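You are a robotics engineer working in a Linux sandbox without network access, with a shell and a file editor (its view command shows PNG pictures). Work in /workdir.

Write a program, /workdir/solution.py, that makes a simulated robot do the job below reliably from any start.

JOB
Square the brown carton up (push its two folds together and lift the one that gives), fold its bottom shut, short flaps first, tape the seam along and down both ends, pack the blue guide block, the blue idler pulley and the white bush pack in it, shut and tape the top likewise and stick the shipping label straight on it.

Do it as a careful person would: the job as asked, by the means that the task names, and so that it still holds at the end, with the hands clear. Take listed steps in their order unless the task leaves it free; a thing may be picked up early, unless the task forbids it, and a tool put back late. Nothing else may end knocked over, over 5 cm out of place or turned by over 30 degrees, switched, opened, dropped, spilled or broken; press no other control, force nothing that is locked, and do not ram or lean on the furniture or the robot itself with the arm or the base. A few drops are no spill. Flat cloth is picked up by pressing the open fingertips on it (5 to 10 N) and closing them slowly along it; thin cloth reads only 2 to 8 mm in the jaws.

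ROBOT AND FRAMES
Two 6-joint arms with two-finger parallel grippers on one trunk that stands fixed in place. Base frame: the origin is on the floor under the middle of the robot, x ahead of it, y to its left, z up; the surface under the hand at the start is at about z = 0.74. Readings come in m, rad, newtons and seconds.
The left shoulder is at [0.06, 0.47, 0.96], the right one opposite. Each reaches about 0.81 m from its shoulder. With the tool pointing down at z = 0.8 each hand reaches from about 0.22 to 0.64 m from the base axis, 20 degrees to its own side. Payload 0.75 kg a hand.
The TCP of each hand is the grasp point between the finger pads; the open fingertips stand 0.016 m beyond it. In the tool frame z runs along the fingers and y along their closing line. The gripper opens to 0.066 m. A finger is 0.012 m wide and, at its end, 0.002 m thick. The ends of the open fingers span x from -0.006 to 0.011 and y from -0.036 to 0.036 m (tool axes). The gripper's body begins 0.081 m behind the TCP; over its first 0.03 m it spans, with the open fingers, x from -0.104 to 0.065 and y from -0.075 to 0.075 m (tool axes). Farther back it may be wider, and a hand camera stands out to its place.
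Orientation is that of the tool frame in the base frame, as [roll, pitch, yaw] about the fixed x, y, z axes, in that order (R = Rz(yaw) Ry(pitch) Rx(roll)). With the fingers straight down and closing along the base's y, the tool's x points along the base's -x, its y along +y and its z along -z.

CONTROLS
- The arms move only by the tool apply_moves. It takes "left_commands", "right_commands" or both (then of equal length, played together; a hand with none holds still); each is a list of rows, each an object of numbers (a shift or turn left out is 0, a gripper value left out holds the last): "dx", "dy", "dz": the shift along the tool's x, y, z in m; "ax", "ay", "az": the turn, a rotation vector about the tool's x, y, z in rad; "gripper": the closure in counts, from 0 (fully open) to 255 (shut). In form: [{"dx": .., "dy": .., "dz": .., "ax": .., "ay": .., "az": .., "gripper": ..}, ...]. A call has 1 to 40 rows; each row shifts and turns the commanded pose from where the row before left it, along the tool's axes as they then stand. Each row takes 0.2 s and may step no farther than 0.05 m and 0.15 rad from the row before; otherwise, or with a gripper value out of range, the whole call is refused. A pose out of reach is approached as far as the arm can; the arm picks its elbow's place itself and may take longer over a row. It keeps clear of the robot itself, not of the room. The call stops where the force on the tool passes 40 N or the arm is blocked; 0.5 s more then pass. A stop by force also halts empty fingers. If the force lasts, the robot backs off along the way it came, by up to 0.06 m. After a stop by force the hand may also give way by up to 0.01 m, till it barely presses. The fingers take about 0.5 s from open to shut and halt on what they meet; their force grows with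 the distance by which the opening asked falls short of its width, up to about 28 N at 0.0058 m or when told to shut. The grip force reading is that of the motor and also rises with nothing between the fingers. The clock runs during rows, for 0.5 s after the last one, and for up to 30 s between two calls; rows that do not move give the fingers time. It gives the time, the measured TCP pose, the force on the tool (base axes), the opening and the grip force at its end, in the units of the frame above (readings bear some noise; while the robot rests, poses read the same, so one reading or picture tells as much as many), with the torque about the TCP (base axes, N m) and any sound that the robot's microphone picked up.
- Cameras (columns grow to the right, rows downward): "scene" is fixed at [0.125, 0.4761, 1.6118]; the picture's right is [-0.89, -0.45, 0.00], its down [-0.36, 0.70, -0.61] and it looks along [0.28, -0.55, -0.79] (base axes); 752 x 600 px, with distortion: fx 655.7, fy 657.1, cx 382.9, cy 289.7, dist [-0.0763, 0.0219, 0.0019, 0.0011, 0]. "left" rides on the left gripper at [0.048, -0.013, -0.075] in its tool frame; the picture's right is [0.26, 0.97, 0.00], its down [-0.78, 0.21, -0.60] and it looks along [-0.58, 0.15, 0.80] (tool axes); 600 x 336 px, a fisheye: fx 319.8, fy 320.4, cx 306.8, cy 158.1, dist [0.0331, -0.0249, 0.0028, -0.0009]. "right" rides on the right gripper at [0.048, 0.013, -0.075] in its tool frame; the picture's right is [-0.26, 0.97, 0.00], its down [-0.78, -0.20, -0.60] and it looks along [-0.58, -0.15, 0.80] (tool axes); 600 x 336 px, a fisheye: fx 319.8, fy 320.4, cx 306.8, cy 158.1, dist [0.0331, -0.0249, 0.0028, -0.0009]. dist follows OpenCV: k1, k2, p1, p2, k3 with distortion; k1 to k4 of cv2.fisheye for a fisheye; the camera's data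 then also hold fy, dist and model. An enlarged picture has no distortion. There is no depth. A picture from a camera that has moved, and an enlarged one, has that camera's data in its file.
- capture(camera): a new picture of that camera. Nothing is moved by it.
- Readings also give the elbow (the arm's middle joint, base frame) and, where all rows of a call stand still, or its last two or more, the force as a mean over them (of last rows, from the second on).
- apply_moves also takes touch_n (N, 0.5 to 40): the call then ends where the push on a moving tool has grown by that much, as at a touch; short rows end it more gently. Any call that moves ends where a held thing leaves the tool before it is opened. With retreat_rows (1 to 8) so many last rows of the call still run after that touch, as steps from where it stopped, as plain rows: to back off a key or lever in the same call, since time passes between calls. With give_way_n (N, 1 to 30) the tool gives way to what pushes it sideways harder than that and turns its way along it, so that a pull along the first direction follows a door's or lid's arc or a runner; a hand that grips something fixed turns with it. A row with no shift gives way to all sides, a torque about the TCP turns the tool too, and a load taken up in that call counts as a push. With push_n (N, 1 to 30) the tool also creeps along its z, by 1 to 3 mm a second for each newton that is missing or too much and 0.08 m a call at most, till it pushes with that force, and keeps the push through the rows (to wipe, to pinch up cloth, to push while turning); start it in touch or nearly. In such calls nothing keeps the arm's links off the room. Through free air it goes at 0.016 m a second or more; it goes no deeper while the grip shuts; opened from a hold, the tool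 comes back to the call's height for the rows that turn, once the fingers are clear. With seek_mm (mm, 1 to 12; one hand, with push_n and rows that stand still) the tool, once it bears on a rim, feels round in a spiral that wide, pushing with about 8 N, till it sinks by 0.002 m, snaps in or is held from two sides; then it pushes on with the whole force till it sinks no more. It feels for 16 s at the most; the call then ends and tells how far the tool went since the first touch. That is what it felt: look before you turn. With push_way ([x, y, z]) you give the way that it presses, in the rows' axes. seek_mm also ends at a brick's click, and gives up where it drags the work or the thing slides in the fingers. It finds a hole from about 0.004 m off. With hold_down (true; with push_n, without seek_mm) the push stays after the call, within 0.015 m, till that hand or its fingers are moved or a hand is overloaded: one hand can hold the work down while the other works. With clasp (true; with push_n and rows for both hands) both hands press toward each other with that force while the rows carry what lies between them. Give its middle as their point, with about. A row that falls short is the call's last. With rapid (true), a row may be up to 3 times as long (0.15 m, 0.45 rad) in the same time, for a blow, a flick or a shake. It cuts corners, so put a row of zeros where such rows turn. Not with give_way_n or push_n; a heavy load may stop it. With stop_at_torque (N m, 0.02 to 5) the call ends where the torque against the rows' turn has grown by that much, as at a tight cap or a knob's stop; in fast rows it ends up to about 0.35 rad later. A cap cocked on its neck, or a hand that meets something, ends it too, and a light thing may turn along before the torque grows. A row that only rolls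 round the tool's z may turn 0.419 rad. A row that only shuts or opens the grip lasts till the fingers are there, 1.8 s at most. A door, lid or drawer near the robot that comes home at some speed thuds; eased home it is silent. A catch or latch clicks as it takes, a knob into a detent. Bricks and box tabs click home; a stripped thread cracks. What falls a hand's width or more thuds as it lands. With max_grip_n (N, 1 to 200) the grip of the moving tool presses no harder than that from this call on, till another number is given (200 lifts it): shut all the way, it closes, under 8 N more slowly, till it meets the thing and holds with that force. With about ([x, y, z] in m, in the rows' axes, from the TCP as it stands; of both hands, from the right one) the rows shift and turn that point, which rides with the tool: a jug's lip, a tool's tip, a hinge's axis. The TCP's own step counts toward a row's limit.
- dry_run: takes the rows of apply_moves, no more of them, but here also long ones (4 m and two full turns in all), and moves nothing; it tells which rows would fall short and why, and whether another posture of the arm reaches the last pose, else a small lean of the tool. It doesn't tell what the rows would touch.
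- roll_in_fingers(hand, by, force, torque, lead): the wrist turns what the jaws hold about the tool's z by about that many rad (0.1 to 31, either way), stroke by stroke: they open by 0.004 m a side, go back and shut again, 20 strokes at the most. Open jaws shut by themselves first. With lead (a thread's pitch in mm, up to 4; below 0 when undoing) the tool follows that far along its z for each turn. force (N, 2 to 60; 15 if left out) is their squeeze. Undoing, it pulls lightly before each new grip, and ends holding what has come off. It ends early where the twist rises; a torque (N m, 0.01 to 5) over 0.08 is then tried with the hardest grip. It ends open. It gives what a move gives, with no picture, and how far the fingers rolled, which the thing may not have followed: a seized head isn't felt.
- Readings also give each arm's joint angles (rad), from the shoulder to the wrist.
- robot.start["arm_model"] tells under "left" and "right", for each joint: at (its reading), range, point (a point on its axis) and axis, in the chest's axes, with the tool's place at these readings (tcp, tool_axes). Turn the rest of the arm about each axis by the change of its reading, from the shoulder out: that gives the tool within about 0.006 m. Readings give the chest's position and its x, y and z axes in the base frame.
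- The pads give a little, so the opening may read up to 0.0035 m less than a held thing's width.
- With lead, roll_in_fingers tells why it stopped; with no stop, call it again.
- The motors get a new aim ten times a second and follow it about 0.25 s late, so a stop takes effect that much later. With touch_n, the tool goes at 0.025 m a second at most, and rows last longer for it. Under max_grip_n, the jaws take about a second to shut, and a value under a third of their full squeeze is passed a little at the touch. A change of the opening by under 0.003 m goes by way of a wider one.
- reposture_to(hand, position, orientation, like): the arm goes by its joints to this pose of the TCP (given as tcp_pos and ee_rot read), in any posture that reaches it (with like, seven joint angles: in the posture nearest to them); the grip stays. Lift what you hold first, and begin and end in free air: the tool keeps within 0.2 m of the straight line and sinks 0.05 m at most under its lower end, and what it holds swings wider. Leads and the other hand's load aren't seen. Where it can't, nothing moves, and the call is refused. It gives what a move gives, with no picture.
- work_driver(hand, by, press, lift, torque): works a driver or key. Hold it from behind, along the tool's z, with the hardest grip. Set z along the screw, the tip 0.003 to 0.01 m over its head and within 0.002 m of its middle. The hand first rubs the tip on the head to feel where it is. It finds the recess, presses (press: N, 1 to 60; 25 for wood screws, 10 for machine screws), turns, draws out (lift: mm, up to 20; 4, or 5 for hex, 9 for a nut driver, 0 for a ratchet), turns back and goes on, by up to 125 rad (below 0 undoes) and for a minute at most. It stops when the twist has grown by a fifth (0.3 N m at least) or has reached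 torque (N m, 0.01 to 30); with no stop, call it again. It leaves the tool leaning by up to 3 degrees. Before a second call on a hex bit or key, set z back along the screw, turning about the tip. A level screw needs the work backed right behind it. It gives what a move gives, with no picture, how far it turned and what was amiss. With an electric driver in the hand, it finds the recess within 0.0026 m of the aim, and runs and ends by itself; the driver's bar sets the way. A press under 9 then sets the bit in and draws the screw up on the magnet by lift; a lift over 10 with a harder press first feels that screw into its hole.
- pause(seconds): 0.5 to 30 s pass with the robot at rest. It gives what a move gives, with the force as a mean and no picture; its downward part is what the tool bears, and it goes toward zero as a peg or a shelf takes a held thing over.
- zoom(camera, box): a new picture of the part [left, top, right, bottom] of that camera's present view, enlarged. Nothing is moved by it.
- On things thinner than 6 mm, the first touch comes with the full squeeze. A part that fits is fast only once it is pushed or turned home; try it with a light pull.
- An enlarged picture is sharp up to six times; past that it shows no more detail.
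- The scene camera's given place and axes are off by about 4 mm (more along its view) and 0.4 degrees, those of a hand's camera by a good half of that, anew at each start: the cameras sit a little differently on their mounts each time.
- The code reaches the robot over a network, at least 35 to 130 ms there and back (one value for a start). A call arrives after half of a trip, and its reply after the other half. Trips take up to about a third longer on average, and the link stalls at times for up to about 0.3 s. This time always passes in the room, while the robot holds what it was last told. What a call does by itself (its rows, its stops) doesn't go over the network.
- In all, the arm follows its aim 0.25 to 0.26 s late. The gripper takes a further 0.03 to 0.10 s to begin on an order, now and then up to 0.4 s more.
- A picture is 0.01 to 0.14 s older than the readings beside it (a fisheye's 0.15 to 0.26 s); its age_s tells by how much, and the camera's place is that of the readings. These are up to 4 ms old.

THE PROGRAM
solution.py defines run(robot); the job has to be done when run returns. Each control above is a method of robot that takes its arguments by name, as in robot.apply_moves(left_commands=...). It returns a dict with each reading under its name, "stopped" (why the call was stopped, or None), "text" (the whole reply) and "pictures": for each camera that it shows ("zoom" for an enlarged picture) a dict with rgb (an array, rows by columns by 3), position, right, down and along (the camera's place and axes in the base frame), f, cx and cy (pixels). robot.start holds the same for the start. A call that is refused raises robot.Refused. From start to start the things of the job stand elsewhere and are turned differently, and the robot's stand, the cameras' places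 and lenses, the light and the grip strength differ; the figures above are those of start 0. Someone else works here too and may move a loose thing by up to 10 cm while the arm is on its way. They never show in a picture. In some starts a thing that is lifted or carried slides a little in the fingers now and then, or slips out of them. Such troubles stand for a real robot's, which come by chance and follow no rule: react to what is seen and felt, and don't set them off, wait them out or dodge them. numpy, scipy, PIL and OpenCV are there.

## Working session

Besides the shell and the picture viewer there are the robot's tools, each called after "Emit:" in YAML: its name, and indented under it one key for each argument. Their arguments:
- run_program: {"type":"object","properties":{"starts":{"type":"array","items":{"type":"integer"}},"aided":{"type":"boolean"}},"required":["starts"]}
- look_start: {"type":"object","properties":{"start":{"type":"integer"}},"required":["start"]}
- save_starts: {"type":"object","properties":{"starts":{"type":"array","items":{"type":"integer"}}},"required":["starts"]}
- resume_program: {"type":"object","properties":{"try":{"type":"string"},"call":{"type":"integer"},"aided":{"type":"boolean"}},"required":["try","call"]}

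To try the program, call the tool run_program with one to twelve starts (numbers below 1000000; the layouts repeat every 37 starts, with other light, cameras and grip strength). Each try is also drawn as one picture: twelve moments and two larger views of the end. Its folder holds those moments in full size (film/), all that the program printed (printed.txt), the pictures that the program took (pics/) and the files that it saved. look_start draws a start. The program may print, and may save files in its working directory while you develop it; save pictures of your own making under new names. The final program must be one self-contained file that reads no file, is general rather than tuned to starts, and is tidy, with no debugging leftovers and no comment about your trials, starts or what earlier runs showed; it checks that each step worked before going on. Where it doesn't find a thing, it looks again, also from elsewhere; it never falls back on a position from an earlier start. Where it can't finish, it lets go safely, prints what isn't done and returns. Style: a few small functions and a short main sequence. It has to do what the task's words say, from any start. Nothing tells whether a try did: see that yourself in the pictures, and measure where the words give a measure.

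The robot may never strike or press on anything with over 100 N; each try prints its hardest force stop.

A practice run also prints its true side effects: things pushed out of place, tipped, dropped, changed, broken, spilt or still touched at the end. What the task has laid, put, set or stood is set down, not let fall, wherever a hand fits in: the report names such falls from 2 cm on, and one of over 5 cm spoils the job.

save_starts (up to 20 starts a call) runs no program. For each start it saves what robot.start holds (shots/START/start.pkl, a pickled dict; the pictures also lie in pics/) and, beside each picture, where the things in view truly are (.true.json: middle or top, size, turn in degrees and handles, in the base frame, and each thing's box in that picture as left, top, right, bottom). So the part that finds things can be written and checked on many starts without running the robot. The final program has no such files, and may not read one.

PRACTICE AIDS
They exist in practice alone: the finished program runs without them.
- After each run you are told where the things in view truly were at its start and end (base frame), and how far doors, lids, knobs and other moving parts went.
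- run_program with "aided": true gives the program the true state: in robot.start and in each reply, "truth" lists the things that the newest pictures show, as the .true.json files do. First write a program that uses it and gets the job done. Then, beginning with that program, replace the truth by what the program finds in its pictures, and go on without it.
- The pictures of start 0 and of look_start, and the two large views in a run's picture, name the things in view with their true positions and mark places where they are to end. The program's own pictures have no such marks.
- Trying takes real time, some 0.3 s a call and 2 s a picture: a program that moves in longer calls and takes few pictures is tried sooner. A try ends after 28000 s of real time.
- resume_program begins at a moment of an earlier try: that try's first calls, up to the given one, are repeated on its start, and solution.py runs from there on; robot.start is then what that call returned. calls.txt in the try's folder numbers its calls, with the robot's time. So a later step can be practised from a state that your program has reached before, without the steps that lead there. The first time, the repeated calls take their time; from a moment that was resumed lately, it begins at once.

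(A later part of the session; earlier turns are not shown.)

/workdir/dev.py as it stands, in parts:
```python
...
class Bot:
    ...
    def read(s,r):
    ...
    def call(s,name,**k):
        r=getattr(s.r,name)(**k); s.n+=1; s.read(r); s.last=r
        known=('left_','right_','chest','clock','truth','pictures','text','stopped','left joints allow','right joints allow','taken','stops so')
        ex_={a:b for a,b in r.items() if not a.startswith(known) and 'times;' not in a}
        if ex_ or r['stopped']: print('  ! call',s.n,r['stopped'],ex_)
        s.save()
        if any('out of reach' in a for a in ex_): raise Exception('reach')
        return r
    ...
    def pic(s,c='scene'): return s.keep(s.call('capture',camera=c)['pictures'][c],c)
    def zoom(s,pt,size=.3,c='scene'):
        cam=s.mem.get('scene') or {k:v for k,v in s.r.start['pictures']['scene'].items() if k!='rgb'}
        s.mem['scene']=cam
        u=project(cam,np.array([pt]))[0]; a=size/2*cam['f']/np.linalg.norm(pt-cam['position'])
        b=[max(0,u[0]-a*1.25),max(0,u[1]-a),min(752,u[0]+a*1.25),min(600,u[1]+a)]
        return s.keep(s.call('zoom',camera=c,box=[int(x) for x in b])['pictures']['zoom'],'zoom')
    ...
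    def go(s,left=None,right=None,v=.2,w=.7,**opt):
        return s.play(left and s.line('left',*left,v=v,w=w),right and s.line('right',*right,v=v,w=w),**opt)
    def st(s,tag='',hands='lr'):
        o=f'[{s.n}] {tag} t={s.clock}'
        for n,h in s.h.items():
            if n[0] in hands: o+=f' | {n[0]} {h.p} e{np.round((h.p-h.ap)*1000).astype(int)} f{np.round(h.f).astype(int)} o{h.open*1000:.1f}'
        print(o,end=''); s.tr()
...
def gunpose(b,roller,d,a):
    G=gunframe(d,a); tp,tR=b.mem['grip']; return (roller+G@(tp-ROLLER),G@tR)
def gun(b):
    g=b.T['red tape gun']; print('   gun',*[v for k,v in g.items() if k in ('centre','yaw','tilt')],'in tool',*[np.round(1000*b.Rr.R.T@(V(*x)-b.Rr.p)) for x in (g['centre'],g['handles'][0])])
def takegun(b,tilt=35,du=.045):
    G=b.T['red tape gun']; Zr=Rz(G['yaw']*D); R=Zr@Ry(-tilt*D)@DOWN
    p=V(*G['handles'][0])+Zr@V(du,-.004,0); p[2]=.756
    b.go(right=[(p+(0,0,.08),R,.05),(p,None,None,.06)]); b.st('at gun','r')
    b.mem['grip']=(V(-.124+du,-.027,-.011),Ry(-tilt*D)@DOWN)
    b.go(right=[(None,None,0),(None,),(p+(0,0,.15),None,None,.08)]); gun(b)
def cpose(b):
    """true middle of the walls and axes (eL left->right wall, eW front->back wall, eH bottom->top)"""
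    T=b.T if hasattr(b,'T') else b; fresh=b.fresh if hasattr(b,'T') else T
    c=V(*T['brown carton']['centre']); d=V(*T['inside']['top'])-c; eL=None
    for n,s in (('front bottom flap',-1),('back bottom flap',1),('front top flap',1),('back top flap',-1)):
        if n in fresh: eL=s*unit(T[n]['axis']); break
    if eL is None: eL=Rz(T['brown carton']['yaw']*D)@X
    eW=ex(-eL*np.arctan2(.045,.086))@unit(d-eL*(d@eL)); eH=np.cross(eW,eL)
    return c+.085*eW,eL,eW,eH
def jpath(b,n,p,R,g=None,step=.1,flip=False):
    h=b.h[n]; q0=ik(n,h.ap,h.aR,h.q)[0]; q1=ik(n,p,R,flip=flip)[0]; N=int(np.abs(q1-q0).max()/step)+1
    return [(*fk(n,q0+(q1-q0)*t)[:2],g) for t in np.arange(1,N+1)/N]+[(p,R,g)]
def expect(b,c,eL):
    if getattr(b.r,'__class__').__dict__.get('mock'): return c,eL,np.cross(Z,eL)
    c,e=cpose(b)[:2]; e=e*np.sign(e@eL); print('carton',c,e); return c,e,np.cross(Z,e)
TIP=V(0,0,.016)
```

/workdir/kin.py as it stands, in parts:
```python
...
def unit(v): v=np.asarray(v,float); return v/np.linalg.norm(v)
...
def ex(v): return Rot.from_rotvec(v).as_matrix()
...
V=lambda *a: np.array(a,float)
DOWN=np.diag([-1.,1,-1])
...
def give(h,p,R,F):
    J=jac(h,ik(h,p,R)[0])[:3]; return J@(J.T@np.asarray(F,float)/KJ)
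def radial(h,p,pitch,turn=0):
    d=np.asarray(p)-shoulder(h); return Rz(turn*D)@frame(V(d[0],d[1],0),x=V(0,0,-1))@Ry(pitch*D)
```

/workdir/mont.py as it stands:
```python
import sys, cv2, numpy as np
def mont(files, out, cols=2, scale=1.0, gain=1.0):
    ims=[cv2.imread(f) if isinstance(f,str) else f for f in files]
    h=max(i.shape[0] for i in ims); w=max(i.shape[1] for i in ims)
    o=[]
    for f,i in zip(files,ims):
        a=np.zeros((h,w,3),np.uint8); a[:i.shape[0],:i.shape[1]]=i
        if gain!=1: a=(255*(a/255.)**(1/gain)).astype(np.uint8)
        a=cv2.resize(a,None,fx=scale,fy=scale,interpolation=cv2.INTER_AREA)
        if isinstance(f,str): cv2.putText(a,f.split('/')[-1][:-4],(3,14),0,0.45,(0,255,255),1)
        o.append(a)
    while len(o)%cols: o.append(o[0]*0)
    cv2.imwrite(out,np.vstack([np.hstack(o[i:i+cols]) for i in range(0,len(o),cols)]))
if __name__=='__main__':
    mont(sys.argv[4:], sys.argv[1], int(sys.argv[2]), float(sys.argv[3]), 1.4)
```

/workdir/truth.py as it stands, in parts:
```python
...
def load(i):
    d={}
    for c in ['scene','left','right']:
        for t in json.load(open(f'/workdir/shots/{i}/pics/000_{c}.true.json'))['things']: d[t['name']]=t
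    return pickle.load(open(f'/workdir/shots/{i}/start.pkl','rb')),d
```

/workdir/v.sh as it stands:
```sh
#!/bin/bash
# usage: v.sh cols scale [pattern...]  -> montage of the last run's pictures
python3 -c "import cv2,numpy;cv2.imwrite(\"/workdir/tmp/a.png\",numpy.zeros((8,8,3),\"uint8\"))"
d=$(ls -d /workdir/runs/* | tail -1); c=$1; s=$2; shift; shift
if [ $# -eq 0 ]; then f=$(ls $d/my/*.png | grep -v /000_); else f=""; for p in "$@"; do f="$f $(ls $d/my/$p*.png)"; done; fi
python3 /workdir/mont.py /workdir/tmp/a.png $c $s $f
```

View /workdir/tmp/a.png

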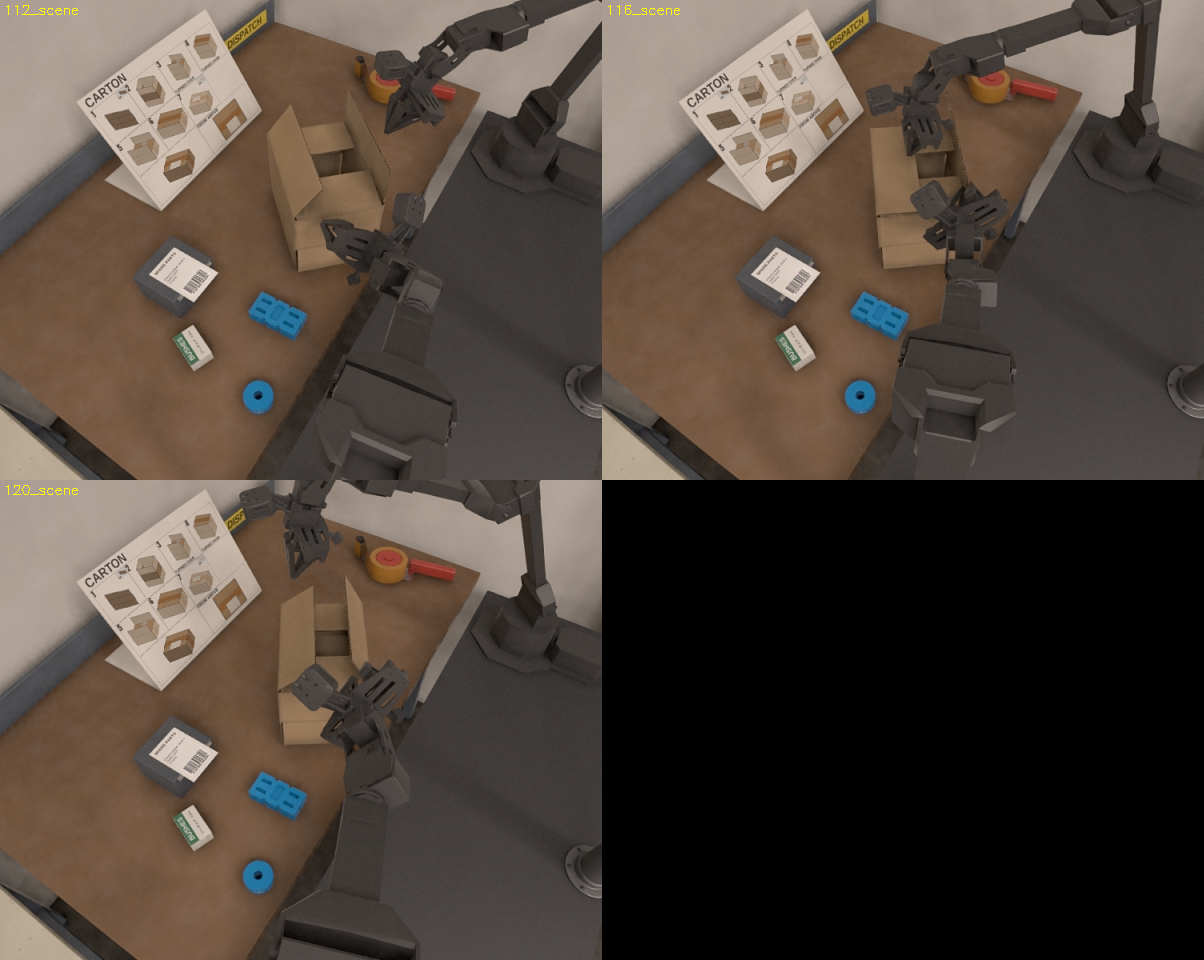

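```bash
cd /workdir
python3 - <<'E'
import re
s=open('dev.py').read()
s=s.replace("""    eW=ex(-eL*np.arctan2(.045,.086))@unit(d-eL*(d@eL)); eH=np.cross(eW,eL)
""","""    eW=ex(-eL*np.arctan2(.045,.086))@unit(d-eL*(d@eL))
    if 'inside' not in fresh: eW=unit(np.cross(Z,eL)); eW*=np.sign(eW@d)
    eH=np.cross(eW,eL)
""")
open('dev.py','w').write(s)
E
cat > solution.py <<'E'
import sys; sys.path.insert(0,'/workdir')
from dev import *
def run(robot):
    b=Bot(robot,('035_start14',112))
    c=V(.394,-.13,.876); d=V(-.722,.692,0); e=np.cross(Z,d)
    top=c+Z*.05
    def push(n,R,s,a,r=.068,up=0,F=6,along=0,G=0*Z):
        t=a*D; p=top+d*along+s*e*.087+r*(Z*np.cos(t)-s*e*np.sin(t))+Z*up-R@TIP
        return (p+give(n,p,R,G+F*(-s*e*np.cos(t)-Z*np.sin(t))),R,0)
    RL=radial('left',c,50,-10); RR=radial('right',c,60)
    P1=lambda a,**k: push('left',RL,-1,a,along=.01,r=.06,**k)
    P2=lambda a,**k: push('right',RR,1,a,along=-.02,r=.07-max(a,0)/4000,**k)
    b.go(left=[(b.L.ap+Z*.09,)])
    b.go(left=jpath(b,'left',*P1(38,up=.05,F=0))+[P1(38,F=0),P1(55),P1(70),P1(90,F=12)]); b.st('','l')
    for a in range(0,91,15):
        b.go(right=[P2(a,F=6*(a>0))],left=[P1(90,F=12,G=e*4*np.cos(a*D)*(a>0))],v=.05); b.st(a,'lr')
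        if b.last['stopped'] or np.linalg.norm(b.Rr.f)>25: return
    b.pic(); b.call('pause',seconds=2)
    b.go(right=[P2(70,F=0),P2(50,F=0),P2(40,F=0,up=.06)],left=[P1(70,F=0),P1(50,F=0),P1(40,F=0,up=.06)],v=.1); b.st('free',''); b.pic()
    c,d,e=expect(b,c,d); top=c+Z*.05; RL=radial('left',c,50,15); p=top+d*.07-RL@TIP
    b.go(left=[(p+Z*.09,RL,.066),(p+give('left',p,RL,-14*Z),None,None,.06)],right=[((.35,-.55,1.),DOWN,.05)]); b.st('','l'); b.pic()
    takegun(b)
E
python3 mock.py 035_start14 112
```

```text
mock ok
```

Emit:
resume_program:
  try: "035_start14"
  call: 112
  aided: true

```text
start 14: the program ran to its end; ended at 243 s after 17 calls; force stops 0; side effects: carton back bottom is still touched; carton front bottom is still touched; tape gun is still touched; picture: runs/036_start14/film.png
truly, at the start (base frame, m): brown carton middle [0.42, -0.065, 0.742], turned -90.0 degrees; blue guide block middle [0.345, 0.125, 0.754], turned -87.0 degrees; brown carton inside top [0.375, -0.065, 0.828], turned -90.0 degrees; blue idler pulley middle [0.286, 0.278, 0.753], turned -169.0 degrees; white bush pack middle [0.446, 0.267, 0.755], turned -21.0 degrees; shipping label middle [0.535, 0.17, 0.815], turned -90.0 degrees; brown carton left bottom flap middle [0.33, -0.03, 0.749], turned to 0.0 degrees (shut 90.0, open 0.0); brown carton front bottom flap middle [0.326, -0.065, 0.742], turned to 0.0 degrees (shut 90.0, open 0.0); brown carton left wall middle [0.42, -0.03, 0.749], turned to 2.0 degrees (shut 90.0, open 0.0); brown carton back bottom flap middle [0.326, -0.235, 0.752], turned to 0.0 degrees (shut 90.0, open 0.0); label feeder middle [0.561, 0.17, 0.777], turned -90.0 degrees; brown carton back wall middle [0.42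, -0.235, 0.752], turned to 178.0 degrees (shut 90.0, open 0.0); brown carton left top flap middle [0.51, -0.03, 0.749], turned to 0.0 degrees (shut 90.0, open 0.0); brown carton front top flap middle [0.514, -0.065, 0.742], turned to 0.0 degrees (shut 90.0, open 0.0); brown carton back top flap middle [0.514, -0.235, 0.752], turned to 0.0 degrees (shut 90.0, open 0.0)
truly, at the end (base frame, m): brown carton middle [0.334, -0.195, 0.876], turned -44.0 degrees; blue guide block middle [0.345, 0.125, 0.754], turned -87.0 degrees; brown carton inside top [0.394, -0.132, 0.921], turned -44.0 degrees; blue idler pulley middle [0.286, 0.278, 0.753], turned -169.0 degrees; white bush pack middle [0.446, 0.267, 0.755], turned -21.0 degrees; shipping label middle [0.535, 0.17, 0.815], turned -90.0 degrees; brown carton left bottom flap middle [0.338, -0.081, 0.923], turned to 90.0 degrees (shut 90.0, open 0.0); red tape gun middle [0.423, -0.646, 0.894], turned 13.0 degrees; brown carton left wall middle [0.308, -0.05, 0.876], turned to 87.7 degrees (shut 90.0, open 0.0); brown carton front bottom flap middle [0.363, -0.164, 0.931], turned to 85.0 degrees (shut 90.0, open 0.0); brown carton back bottom flap middle [0.428, -0.105, 0.927], turned to 90.3 degrees (shut 90.0, open 0.0); brown carton back wall middle [0.458, -0.074, 0.876], turned to 92.3 degrees (shut 90.0, open 0.0); brown carton left top flap middle [0.308, -0.05, 0.786], turned to -0.0 degrees (shut 90.0, open 0.0); brown carton right bottom flap middle [0.454, -0.188, 0.923], turned to 90.0 degrees (shut 90.0, open 0.0); brown carton front top flap middle [0.335, -0.194, 0.783], turned to 1.6 degrees (shut 90.0, open 0.0); brown carton back top flap middle [0.458, -0.074, 0.783], turned to 0.6 degrees (shut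 90.0, open 0.0)
truly, parts that move: brown carton left bottom flap turns from 90 (shut) to 0 (open) degrees: 0 at the start, 0 to 90.2 on the way, 90 at the end; brown carton front bottom flap turns from 90 (shut) to 0 (open) degrees: 0 at the start, 0 to 90.3 on the way, 85 at the end; brown carton left wall turns from 90 (shut) to 0 (open) degrees: 2 at the start, 2 to 88.2 on the way, 87.7 at the end; brown carton back bottom flap turns from 90 (shut) to 0 (open) degrees: 0 at the start, 0 to 90.3 on the way, 90.3 at the end; brown carton back wall turns from 90 (shut) to 0 (open) degrees: 178 at the start, 91.8 to 178 on the way, 92.3 at the end; brown carton left top flap turns from 90 (shut) to 0 (open) degrees: 0 at the start, 0 to 0 on the way, -0 at the end; brown carton front top flap turns from 90 (shut) to 0 (open) degrees: 0 at the start, -1.2 to 1.6 on the way, 1.6 at the end; brown carton back top flap turns from 90 (shut) to 0 (open) degrees: 0 at the start, 0 to 5.2 on the way, 0.6 at the end
[114]  t=219.3 | l [ 0.399 -0.096  0.939] e[ 1 -8 26] f[-2  2 16] o0.0 || C[0.333, -0.194, 0.876] y-44 t90 bb=90 bt=0 fb=0 ft=1 lb=90 lw=87 rb=90 rw=87
[115] 0 t=221.0 | l [ 0.399 -0.096  0.939] e[ 0 -8 26] f[-2  1 16] o0.0 | r [ 0.339 -0.215  1.011] e[-4 -3  1] f[-2 -1 -2] o0.0 || C[0.333, -0.194, 0.876] y-44 t90 bb=90 bt=0 fb=0 ft=1 lb=90 lw=87 rb=90 rw=87
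[116] 15 t=222.2 | l [ 0.402 -0.094  0.939] e[21  5 25] f[ 1  3 16] o0.0 | r [ 0.35  -0.204  1.003] e[-6 -6 -2] f[-6 -5  1] o0.0 || C[0.335, -0.192, 0.876] y-44 t90 bb=90 bt=2 fb=11 ft=0 lb=90 lw=87 rb=90 rw=87
[117] 30 t=223.2 | l [ 0.402 -0.094  0.939] e[20  4 25] f[ 1  4 15] o0.0 | r [ 0.36  -0.194  0.997] e[-4 -5  4] f[-6 -5  5] o0.0 || C[0.336, -0.192, 0.876] y-44 t90 bb=90 bt=2 fb=25 ft=-1 lb=90 lw=87 rb=90 rw=87
[118] 45 t=224.2 | l [ 0.402 -0.094  0.939] e[16  2 25] f[ 1  2 13] o0.0 | r [ 0.37  -0.184  0.987] e[-1 -2  8] f[-3 -3  7] o0.0 || C[0.335, -0.192, 0.876] y-44 t90 bb=90 bt=2 fb=42 ft=-1 lb=90 lw=87 rb=90 rw=87
[119] 60 t=225.3 | l [ 0.402 -0.094  0.939] e[12  0 26] f[-2  4 13] o0.0 | r [ 0.376 -0.178  0.977] e[ 1  1 14] f[0 0 8] o0.0 || C[0.335, -0.192, 0.876] y-44 t90 bb=90 bt=2 fb=56 ft=0 lb=90 lw=87 rb=90 rw=87
[120] 75 t=226.3 | l [ 0.401 -0.096  0.939] e[ 6 -4 26] f[ 1 -1 12] o0.0 | r [ 0.378 -0.175  0.964] e[ 3  3 17] f[ 1  1 10] o0.0 || C[0.334, -0.193, 0.876] y-44 t90 bb=90 bt=1 fb=72 ft=0 lb=90 lw=87 rb=90 rw=87
[121] 90 t=227.3 | l [ 0.399 -0.097  0.939] e[ 1 -8 26] f[ 0 -2 13] o0.0 | r [ 0.378 -0.175  0.95 ] e[ 5  5 17] f[ 2  1 12] o0.0 || C[0.333, -0.194, 0.876] y-44 t90 bb=90 bt=0 fb=90 ft=1 lb=90 lw=87 rb=90 rw=87
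[124] free t=232.5 || C[0.334, -0.194, 0.876] y-44 t90 bb=53 bt=1 fb=50 ft=1 lb=88 lw=88 rb=88 rw=88
carton [ 0.393 -0.133  0.876] [-0.722  0.692  0.   ]
[126]  t=236.1 | l [ 0.332 -0.079  0.945] e[ 0 -9 33] f[-5  4 22] o65.8 || C[0.334, -0.195, 0.876] y-44 t90 bb=90 bt=0 fb=85 ft=1 lb=90 lw=87 rb=90 rw=87
[128] at gun t=239.5 | r [ 0.394 -0.683  0.76 ] e[3 5 4] f[-6  4 18] o49.6 || C[0.334, -0.195, 0.876] y-44 t90 bb=90 bt=0 fb=85 ft=1 lb=90 lw=87 rb=90
   gun [0.423, -0.646, 0.894] 13.0 4 in tool [-39.  25.  22.] [ 35.   5. -34.]
```

```bash
cd /workdir && ./v.sh 3 .7
```

```text
(no output)
```

View /workdir/tmp/a.png

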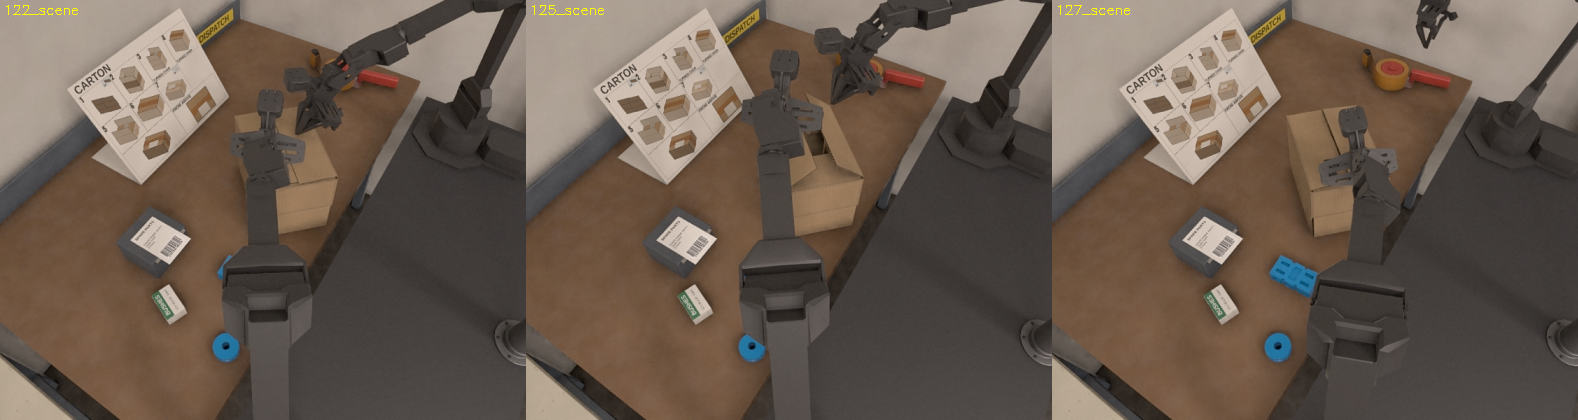

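```bash
cd /workdir
cp solution.py tmp/s036.py
cat > solution.py <<'E'
import sys; sys.path.insert(0,'/workdir')
from dev import *
def run(robot):
    b=Bot(robot,('036_start14',129))
    top=V(.393,-.133,.9285); d=V(-.722,.692,0); e=np.cross(Z,d)
    def G(s,z,a,F=(0,0)):
        p,R=gunpose(b,top+d*s+Z*z,d,a); return (p+give('right',p,R,d*F[0]+Z*(F[1]+4.4)),R)
    def st(t):
        b.st(t,'r'); gun(b)
    b.go(right=[(b.Rr.ap+Z*.08,)])
    b.go(right=jpath(b,'right',*G(-.17,.02,125),step=.08)); st('near'); b.zoom(top-d*.13,.4)
    b.go(right=[G(-.17,-.045,125),G(-.134,-.045,125)],v=.06); st('at')
    b.go(right=[G(-.134,-.045,125,(7,0))],v=.03); st('press'); b.zoom(top-d*.13,.4); b.pic('right')
    b.go(right=[G(-.134,0,125,(7,0))],v=.03); st('up')
    b.go(right=[G(-.131,.009,120,(5,-5)),G(-.122,.0125,115,(0,-7))],v=.03); st('edge')
    b.go(right=[G(-.06,.0125,90,(0,-7))],v=.03); st('top'); b.zoom(top-d*.1,.3); b.pic('right'); b.pic('left')
    print([k for k in b.fresh])
E
python3 mock.py 036_start14 129
```

```text
mock ok
```

Emit:
resume_program:
  try: "036_start14"
  call: 129
  aided: true

```text
start 14: the program ran to its end; ended at 269 s after 14 calls; force stops 0; side effects: carton back bottom is still touched; carton front bottom is still touched; picture: runs/037_start14/film.png
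truly, at the start (base frame, m): brown carton middle [0.42, -0.065, 0.742], turned -90.0 degrees; blue guide block middle [0.345, 0.125, 0.754], turned -87.0 degrees; brown carton inside top [0.375, -0.065, 0.828], turned -90.0 degrees; blue idler pulley middle [0.286, 0.278, 0.753], turned -169.0 degrees; white bush pack middle [0.446, 0.267, 0.755], turned -21.0 degrees; shipping label middle [0.535, 0.17, 0.815], turned -90.0 degrees; brown carton left bottom flap middle [0.33, -0.03, 0.749], turned to 0.0 degrees (shut 90.0, open 0.0); brown carton front bottom flap middle [0.326, -0.065, 0.742], turned to 0.0 degrees (shut 90.0, open 0.0); brown carton left wall middle [0.42, -0.03, 0.749], turned to 2.0 degrees (shut 90.0, open 0.0); brown carton back bottom flap middle [0.326, -0.235, 0.752], turned to 0.0 degrees (shut 90.0, open 0.0); label feeder middle [0.561, 0.17, 0.777], turned -90.0 degrees; brown carton back wall middle [0.42, -0.235, 0.752], turned to 178.0 degrees (shut 90.0, open 0.0); brown carton left top flap middle [0.51, -0.03, 0.749], turned to 0.0 degrees (shut 90.0, open 0.0); brown carton front top flap middle [0.514, -0.065, 0.742], turned to 0.0 degrees (shut 90.0, open 0.0); brown carton back top flap middle [0.514, -0.235, 0.752], turned to 0.0 degrees (shut 90.0, open 0.0)
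truly, at the end (base frame, m): brown carton middle [0.334, -0.195, 0.876], turned -44.0 degrees; blue guide block middle [0.345, 0.125, 0.754], turned -87.0 degrees; brown carton inside top [0.394, -0.132, 0.921], turned -44.0 degrees; blue idler pulley middle [0.286, 0.278, 0.753], turned -169.0 degrees; white bush pack middle [0.446, 0.267, 0.755], turned -21.0 degrees; shipping label middle [0.535, 0.17, 0.815], turned -90.0 degrees; brown carton left bottom flap middle [0.338, -0.082, 0.923], turned to 89.8 degrees (shut 90.0, open 0.0); brown carton left wall middle [0.308, -0.05, 0.876], turned to 87.7 degrees (shut 90.0, open 0.0); brown carton front bottom flap middle [0.363, -0.165, 0.938], turned to 76.0 degrees (shut 90.0, open 0.0); brown carton back bottom flap middle [0.429, -0.105, 0.932], turned to 84.0 degrees (shut 90.0, open 0.0); brown carton back wall middle [0.458, -0.074, 0.876], turned to 92.3 degrees (shut 90.0, open 0.0); brown carton right bottom flap middle [0.454, -0.188, 0.923], turned to 89.9 degrees (shut 90.0, open 0.0); brown carton left top flap middle [0.308, -0.05, 0.787], turned to -0.0 degrees (shut 90.0, open 0.0); brown carton back top flap middle [0.458, -0.074, 0.783], turned to 0.6 degrees (shut 90.0, open 0.0); brown carton right wall middle [0.484, -0.219, 0.876], turned to 87.7 degrees (shut 90.0, open 0.0); brown carton right top flap middle [0.484, -0.219, 0.787], turned to -0.0 degrees (shut 90.0, open 0.0)
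truly, parts that move: brown carton left bottom flap turns from 90 (shut) to 0 (open) degrees: 0 at the start, 0 to 90.2 on the way, 89.8 at the end; brown carton front bottom flap turns from 90 (shut) to 0 (open) degrees: 0 at the start, 0 to 90.3 on the way, 76 at the end; brown carton left wall turns from 90 (shut) to 0 (open) degrees: 2 at the start, 2 to 88.2 on the way, 87.7 at the end; brown carton back bottom flap turns from 90 (shut) to 0 (open) degrees: 0 at the start, 0 to 90.3 on the way, 84 at the end; brown carton back wall turns from 90 (shut) to 0 (open) degrees: 178 at the start, 91.8 to 178 on the way, 92.3 at the end; brown carton left top flap turns from 90 (shut) to 0 (open) degrees: 0 at the start, 0 to 0 on the way, -0 at the end; brown carton front top flap turns from 90 (shut) to 0 (open) degrees: 0 at the start, -1.2 to 1.6 on the way, 1.6 at the end; brown carton back top flap turns from 90 (shut) to 0 (open) degrees: 0 at the start, 0 to 5.2 on the way, 0.6 at the end
[132] near t=254.6 | r [ 0.619 -0.336  1.063] e[  0  -3 -29] f[-4  1  0] o0.0 || C[0.334, -0.195, 0.876] y-44 t90 bb=85 bt=0 fb=78 ft=1 lb=89 lw=87 rb=89 rw=87
   gun [0.401, -0.637, 0.769] -5.0 0 in tool [-376.  218. -188.] [-448.  168. -227.]
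[134] at t=257.2 | r [ 0.596 -0.308  0.988] e[  2   0 -37] f[ 5  0 -1] o0.0 || C[0.334, -0.195, 0.876] y-44 t90 bb=85 bt=0 fb=77 ft=1 lb=89 lw=87 rb=89 rw=87
   gun [0.401, -0.637, 0.769] -5.0 0 in tool [-312.  205. -234.] [-384.  156. -272.]
[135] press t=258.8 | r [ 0.588 -0.286  0.989] e[  3  -2 -36] f[ 5  0 -1] o0.0 || C[0.334, -0.195, 0.876] y-44 t90 bb=85 bt=0 fb=77 ft=1 lb=89 lw=87 rb=89 rw=87
   gun [0.401, -0.637, 0.769] -5.0 0 in tool [-308.  223. -248.] [-380.  174. -286.]
[138] up t=261.4 | r [ 0.586 -0.287  1.031] e[  2  -2 -39] f[ 0  0 -2] o0.0 || C[0.334, -0.195, 0.876] y-44 t90 bb=84 bt=0 fb=76 ft=1 lb=89 lw=87 rb=89 rw=87
   gun [0.401, -0.637, 0.769] -5.0 0 in tool [-332.  252. -227.] [-405.  204. -265.]
[139] edge t=263.2 | r [ 0.57  -0.287  1.059] e[  5  -4 -33] f[5 1 0] o0.0 || C[0.334, -0.195, 0.876] y-44 t90 bb=84 bt=0 fb=76 ft=1 lb=89 lw=87 rb=89 rw=87
   gun [0.401, -0.637, 0.769] -5.0 0 in tool [-376.  243. -187.] [-441.  189. -231.]
[140] top t=268.6 | r [ 0.469 -0.189  1.096] e[  3  -1 -27] f[3 1 0] o0.0 || C[0.334, -0.195, 0.876] y-44 t90 bb=84 bt=0 fb=76 ft=1 lb=89 lw=87 rb=89 rw=87
   gun [0.401, -0.637, 0.769] -5.0 0 in tool [-473.  274. -115.] [-517.  213. -174.]
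['blue guide block', 'back wall', 'inside', 'left bottom flap', 'left top flap', 'white bush pack', 'brown carton', 'left wall', 'right wall', 'front bottom flap', 'back top flap', 'blue idler pulley', 'shipping label', 'back bottom flap', 'right bottom flap', 'front top flap']
```

```bash
cd /workdir && ./v.sh 3 .8
```

```text
(no output)
```

View /workdir/tmp/a.png

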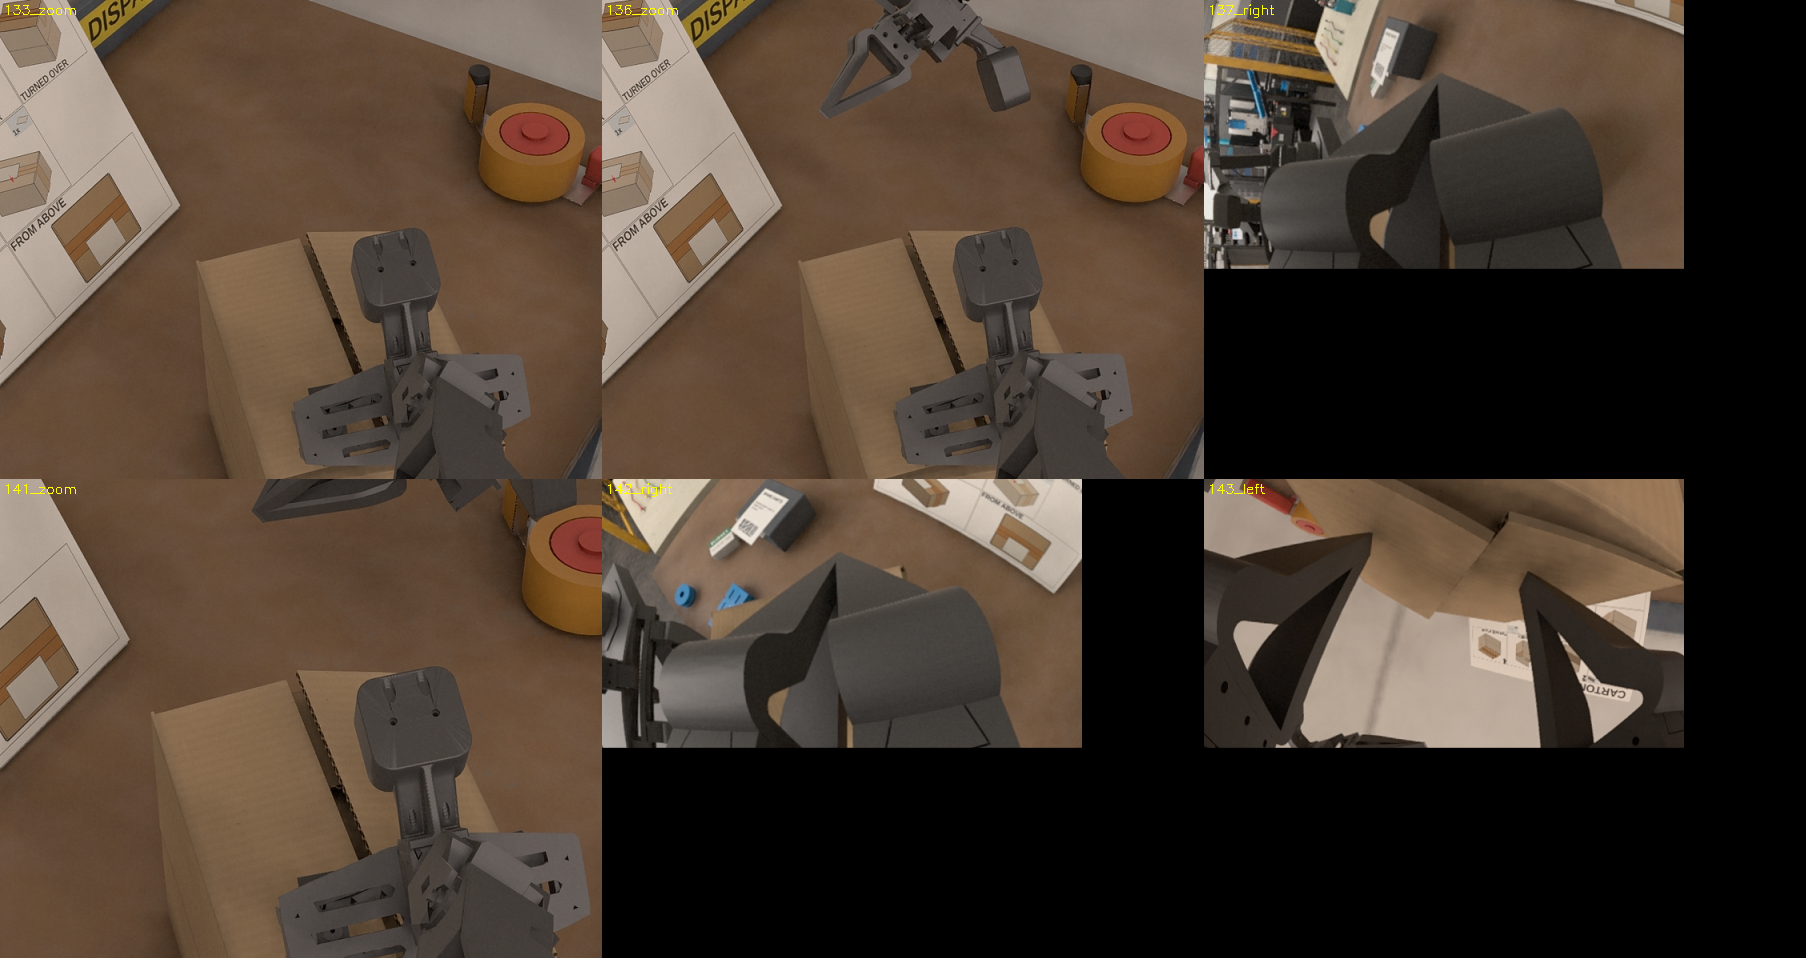

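```bash
cd /workdir && python3 - <<'E'
import pickle,numpy as np
np.set_printoptions(precision=3,suppress=True)
st=pickle.load(open('runs/037_start14/state.pkl','rb'))
for n in range(126,141):
    m=st[n]['meas']; g=st[n]['T']['red tape gun']
    print(n,m['right'][0],m['right'][3],m['right'][5],g['centre'],g['tilt'],'| L',m['left'][0],m['left'][3],m['left'][2])
E
sed -n 127,135p runs/037_start14/calls.txt | cut -c1-200; python3 mont.py tmp/a.png 3 .6 $(ls runs/037_start14/film/* | head -6)
```

```text
126 [ 0.348 -0.546  0.997] [-2.8  1.1 -1.5] 0.0502 [0.435, -0.658, 0.769] 0 | L [ 0.332 -0.079  0.945] [-4.9  3.6 21.8] [ 1.192  0.517  0.     1.401 -0.492  0.552  0.693]
127 [ 0.348 -0.546  0.997] [-2.8  1.1 -1.5] 0.0502 [0.435, -0.658, 0.769] 0 | L [ 0.332 -0.079  0.945] [-4.9  3.6 21.8] [ 1.192  0.517  0.     1.401 -0.492  0.552  0.693]
128 [ 0.394 -0.683  0.76 ] [-6.1  4.4 18.1] 0.0496 [0.438, -0.66, 0.769] 0 | L [ 0.332 -0.079  0.945] [-2.  -0.3 19. ] [ 1.19   0.517  0.     1.403 -0.496  0.545  0.698]
129 [ 0.384 -0.679  0.889] [ 0.4 -0.8 -7.3] 0.0217 [0.423, -0.646, 0.894] 4 | L [ 0.332 -0.079  0.945] [-3.3  2.3 21.4] [ 1.192  0.517  0.     1.405 -0.496  0.545  0.698]
130 [ 0.387 -0.68   0.946] [ 0.   0.2 -2.9] 0.0 [0.401, -0.637, 0.769] 0 | L [ 0.333 -0.081  0.947] [-0.9  1.6  5.1] [ 1.192  0.515  0.     1.401 -0.504  0.543  0.707]
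131 [ 0.609 -0.408  1.048] [-4.5  1.8 -0.9] 0.0 [0.401, -0.637, 0.769] 0 | L [ 0.333 -0.081  0.95 ] [-0.5 -1.2  4.7] [ 1.192  0.513  0.     1.4   -0.506  0.543  0.707]
132 [ 0.619 -0.336  1.063] [-4.1  0.6 -0.4] 0.0 [0.401, -0.637, 0.769] 0 | L [ 0.333 -0.081  0.95 ] [-0.4  0.   4.7] [ 1.192  0.511  0.     1.398 -0.506  0.543  0.707]
133 [ 0.619 -0.336  1.063] [-4.1  0.6 -0.4] 0.0 [0.401, -0.637, 0.769] 0 | L [ 0.333 -0.081  0.95 ] [-0.4  0.   4.7] [ 1.192  0.511  0.     1.398 -0.506  0.543  0.707]
134 [ 0.596 -0.308  0.988] [ 4.9 -0.1 -1.1] 0.0 [0.401, -0.637, 0.769] 0 | L [ 0.333 -0.081  0.951] [0.  0.1 4.6] [ 1.192  0.511  0.     1.398 -0.506  0.543  0.707]
135 [ 0.588 -0.286  0.989] [ 5.4 -0.3 -0.6] 0.0 [0.401, -0.637, 0.769] 0 | L [ 0.333 -0.081  0.951] [-0.4 -0.3  4.9] [ 1.192  0.511  0.     1.398 -0.506  0.543  0.707]
136 [ 0.588 -0.286  0.989] [ 5.4 -0.3 -0.6] 0.0 [0.401, -0.637, 0.769] 0 | L [ 0.333 -0.081  0.951] [-0.4 -0.3  4.9] [ 1.192  0.511  0.     1.398 -0.506  0.543  0.707]
137 [ 0.588 -0.286  0.989] [ 5.4 -0.3 -0.6] 0.0 [0.401, -0.637, 0.769] 0 | L [ 0.333 -0.081  0.951] [-0.4 -0.3  4.9] [ 1.192  0.511  0.     1.398 -0.506  0.543  0.707]
138 [ 0.586 -0.287  1.031] [ 0.4  0.1 -1.9] 0.0 [0.401, -0.637, 0.769] 0 | L [ 0.333 -0.081  0.951] [0.2 0.5 5.2] [ 1.192  0.511  0.     1.398 -0.506  0.543  0.707]
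139 [ 0.57  -0.287  1.059] [5.2 1.2 0.4] 0.0 [0.401, -0.637, 0.769] 0 | L [ 0.333 -0.081  0.951] [0.5 0.1 4.3] [ 1.192  0.511  0.     1.398 -0.506  0.541  0.707]
140 [ 0.469 -0.189  1.096] [3.2 1.  0.2] 0.0 [0.401, -0.637, 0.769] 0 | L [ 0.333 -0.081  0.952] [0.1 0.7 3.5] [ 1.192  0.51   0.     1.398 -0.506  0.541  0.707]
127 236.2 s capture
128 239.5 s apply_moves
129 242.7 s apply_moves
130 243.8 s apply_moves
131 252.4 s apply_moves
132 254.6 s apply_moves
133 254.8 s zoom
134 257.2 s apply_moves
135 258.8 s apply_moves
```

View /workdir/tmp/a.png

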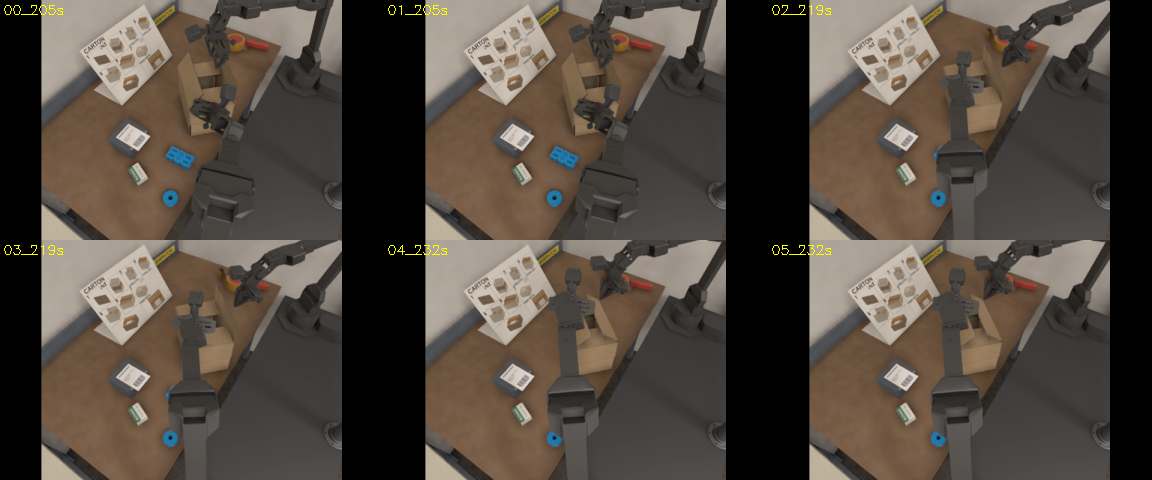

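```bash
cd /workdir && head -c 900 runs/037_start14/printed.txt; grep -h "gun" runs/019*/printed.txt runs/02[01]*/printed.txt | head -12 | cut -c1-150; grep -l "slip\|left the\|no longer" runs/*/printed.txt
```

```text
[132] near t=254.6 | r [ 0.619 -0.336  1.063] e[  0  -3 -29] f[-4  1  0] o0.0 || C[0.334, -0.195, 0.876] y-44 t90 bb=85 bt=0 fb=78 ft=1 lb=89 lw=87 rb=89 rw=87
   gun [0.401, -0.637, 0.769] -5.0 0 in tool [-376.  218. -188.] [-448.  168. -227.]
[134] at t=257.2 | r [ 0.596 -0.308  0.988] e[  2   0 -37] f[ 5  0 -1] o0.0 || C[0.334, -0.195, 0.876] y-44 t90 bb=85 bt=0 fb=77 ft=1 lb=89 lw=87 rb=89 rw=87
   gun [0.401, -0.637, 0.769] -5.0 0 in tool [-312.  205. -234.] [-384.  156. -272.]
[135] press t=258.8 | r [ 0.588 -0.286  0.989] e[  3  -2 -36] f[ 5  0 -1] o0.0 || C[0.334, -0.195, 0.876] y-44 t90 bb=85 bt=0 fb=77 ft=1 lb=89 lw=87 rb=89 rw=87
   gun [0.401, -0.637, 0.769] -5.0 0 in tool [-308.  223. -248.] [-380.  174. -286.]
[138] up t=261.4 | r [ 0.586 -0.287  1.031] e[  2  -2 -39] f[ 0  0 -2] o0.0 || C[0.334, -0.195, 0.876] y-44 t90 bb=84 bt=0 fb=76 ft=1 lb=89 lw=87 rb=89 rw=87
   gun [   gun [0.434, -0.486, 0.769] 10.0 0 [0.74, 0.798] [[0.345, -0.52, 0.769]]
   gun [0.428, -0.479, 0.837] 11.0 23 [0.748, 0.926] [[0.348, -0.513, 0.874]]
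   gun [0.43, -0.479, 0.839] 11.0 23 [0.749, 0.928] [[0.349, -0.513, 0.876]]
   gun [0.435, -0.482, 0.769] 11.0 0 [0.74, 0.798] [[0.347, -0.516, 0.769]]
   gun [0.439, -0.473, 0.769] 15.0 0 [0.74, 0.798] [[0.353, -0.513, 0.769]]
   gun [0.424, -0.469, 0.847] 13.0 4 [0.808, 0.886] [[0.337, -0.508, 0.852]]
   gun [0.425, -0.469, 0.849] 13.0 3 [0.811, 0.887] [[0.338, -0.508, 0.853]]
   gun [0.435, -0.471, 0.769] 13.0 0 [0.74, 0.798] [[0.347, -0.509, 0.769]]
   gun [0.439, -0.469, 0.769] 11.0 0 [0.74, 0.798] [[0.351, -0.504, 0.769]]
   gun [0.428, -0.467, 0.82] 14.0 21 [0.737, 0.903] [[0.348, -0.505, 0.853]]
   gun [0.429, -0.467, 0.821] 14.0 21 [0.737, 0.904] [[0.349, -0.505, 0.855]]
   gun [0.439, -0.468, 0.769] 13.0 0 [0.74, 0.798] [[0.352, -0.506, 0.769]]
runs/014_start14/printed.txt
```

```bash
cd /workdir && cp solution.py tmp/s037.py && grep "slip\|left the\|no longer" runs/014*/printed.txt | cut -c1-300; cat > solution.py <<'E'
import sys; sys.path.insert(0,'/workdir')
from dev import *
def run(robot):
    b=Bot(robot,('036_start14',129))
    for i in range(4):
        r=b.go(right=[(b.Rr.ap+Z*.02,)],v=.05); gun(b); print(b.Rr.open,b.Rr.ff,b.L.f)
        if b.Rr.open<.01: print(r['text'][:1500]); break
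E
```

```text
  ! call 31 stopped in row 11 (right hand): the held thing left the tool; the commanded pose is now the measured one {}
  ! call 47 stopped in row 11 (right hand): the held thing left the tool; the commanded pose is now the measured one {}
```

Emit:
resume_program:
  try: "036_start14"
  call: 129
  aided: true

```text
start 14: the program ran to its end; ended at 247 s after 4 calls; force stops 0; side effects: carton back bottom is still touched; carton front bottom is still touched; tape gun is still touched; picture: runs/038_start14/film.png
truly, at the start (base frame, m): brown carton middle [0.42, -0.065, 0.742], turned -90.0 degrees; blue guide block middle [0.345, 0.125, 0.754], turned -87.0 degrees; brown carton inside top [0.375, -0.065, 0.828], turned -90.0 degrees; blue idler pulley middle [0.286, 0.278, 0.753], turned -169.0 degrees; white bush pack middle [0.446, 0.267, 0.755], turned -21.0 degrees; shipping label middle [0.535, 0.17, 0.815], turned -90.0 degrees; brown carton left bottom flap middle [0.33, -0.03, 0.749], turned to 0.0 degrees (shut 90.0, open 0.0); brown carton front bottom flap middle [0.326, -0.065, 0.742], turned to 0.0 degrees (shut 90.0, open 0.0); brown carton left wall middle [0.42, -0.03, 0.749], turned to 2.0 degrees (shut 90.0, open 0.0); brown carton back bottom flap middle [0.326, -0.235, 0.752], turned to 0.0 degrees (shut 90.0, open 0.0); label feeder middle [0.561, 0.17, 0.777], turned -90.0 degrees; brown carton back wall middle [0.42, -0.235, 0.752], turned to 178.0 degrees (shut 90.0, open 0.0); brown carton left top flap middle [0.51, -0.03, 0.749], turned to 0.0 degrees (shut 90.0, open 0.0); brown carton front top flap middle [0.514, -0.065, 0.742], turned to 0.0 degrees (shut 90.0, open 0.0);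 brown carton back top flap middle [0.514, -0.235, 0.752], turned to 0.0 degrees (shut 90.0, open 0.0)
truly, at the end (base frame, m): brown carton middle [0.334, -0.195, 0.876], turned -44.0 degrees; blue guide block middle [0.345, 0.125, 0.754], turned -87.0 degrees; brown carton inside top [0.394, -0.132, 0.921], turned -44.0 degrees; blue idler pulley middle [0.286, 0.278, 0.753], turned -169.0 degrees; white bush pack middle [0.446, 0.267, 0.755], turned -21.0 degrees; shipping label middle [0.535, 0.17, 0.815], turned -90.0 degrees; brown carton left bottom flap middle [0.338, -0.081, 0.923], turned to 90.0 degrees (shut 90.0, open 0.0); red tape gun middle [0.425, -0.652, 0.97], turned 13.0 degrees; brown carton left wall middle [0.308, -0.05, 0.876], turned to 87.7 degrees (shut 90.0, open 0.0); brown carton front bottom flap middle [0.363, -0.164, 0.931], turned to 85.0 degrees (shut 90.0, open 0.0); brown carton back bottom flap middle [0.428, -0.105, 0.927], turned to 90.3 degrees (shut 90.0, open 0.0); brown carton back wall middle [0.458, -0.074, 0.876], turned to 92.3 degrees (shut 90.0, open 0.0); brown carton left top flap middle [0.308, -0.05, 0.786], turned to -0.0 degrees (shut 90.0, open 0.0); brown carton right bottom flap middle [0.454, -0.188, 0.923], turned to 90.0 degrees (shut 90.0, open 0.0); brown carton front top flap middle [0.335, -0.194, 0.783], turned to 1.6 degrees (shut 90.0, open 0.0); brown carton back top flap middle [0.458, -0.074, 0.783], turned to 0.6 degrees (shut 90.0, open 0.0)
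truly, parts that move: brown carton left bottom flap turns from 90 (shut) to 0 (open) degrees: 0 at the start, 0 to 90 on the way, 90 at the end; brown carton front bottom flap turns from 90 (shut) to 0 (open) degrees: 0 at the start, 0 to 85 on the way, 85 at the end; brown carton left wall turns from 90 (shut) to 0 (open) degrees: 2 at the start, 2 to 87.7 on the way, 87.7 at the end; brown carton back bottom flap turns from 90 (shut) to 0 (open) degrees: 0 at the start, 0 to 90.3 on the way, 90.3 at the end; brown carton back wall turns from 90 (shut) to 0 (open) degrees: 178 at the start, 92.3 to 178 on the way, 92.3 at the end; brown carton left top flap turns from 90 (shut) to 0 (open) degrees: 0 at the start, 0 to 0 on the way, -0 at the end; brown carton front top flap turns from 90 (shut) to 0 (open) degrees: 0 at the start, 0 to 1.6 on the way, 1.6 at the end; brown carton back top flap turns from 90 (shut) to 0 (open) degrees: 0 at the start, 0 to 0.6 on the way, 0.6 at the end
   gun [0.423, -0.648, 0.914] 13.0 4 in tool [-38.  25.  22.] [ 36.   5. -34.]
0.0217 33.6 [-3.   1.2 21.4]
   gun [0.424, -0.648, 0.933] 13.0 4 in tool [-38.  25.  22.] [ 37.   5. -34.]
0.0217 32.4 [-2.8  0.8 20.5]
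   gun [0.424, -0.65, 0.95] 13.0 4 in tool [-37.  25.  23.] [ 37.   5. -35.]
0.0217 32.9 [-3.4  1.6 21.1]
   gun [0.425, -0.652, 0.97] 13.0 4 in tool [-37.  24.  23.] [ 36.   4. -34.]
0.0217 32.9 [-3.7  1.3 20.5]
```

```bash
cd /workdir && sed -e "s/'036_start14',129/'038_start14',133/" -e "/b.Rr.ap+Z\*.08/d" -e "s/step=.08/step=.06/" -e "s/b.st(t,'r'); gun(b)/b.st(t,'r'); gun(b); assert b.Rr.open>.01/" tmp/s037.py > solution.py; python3 mock.py 038_start14 133
```

```text
[10, 9]AssertionError()
```

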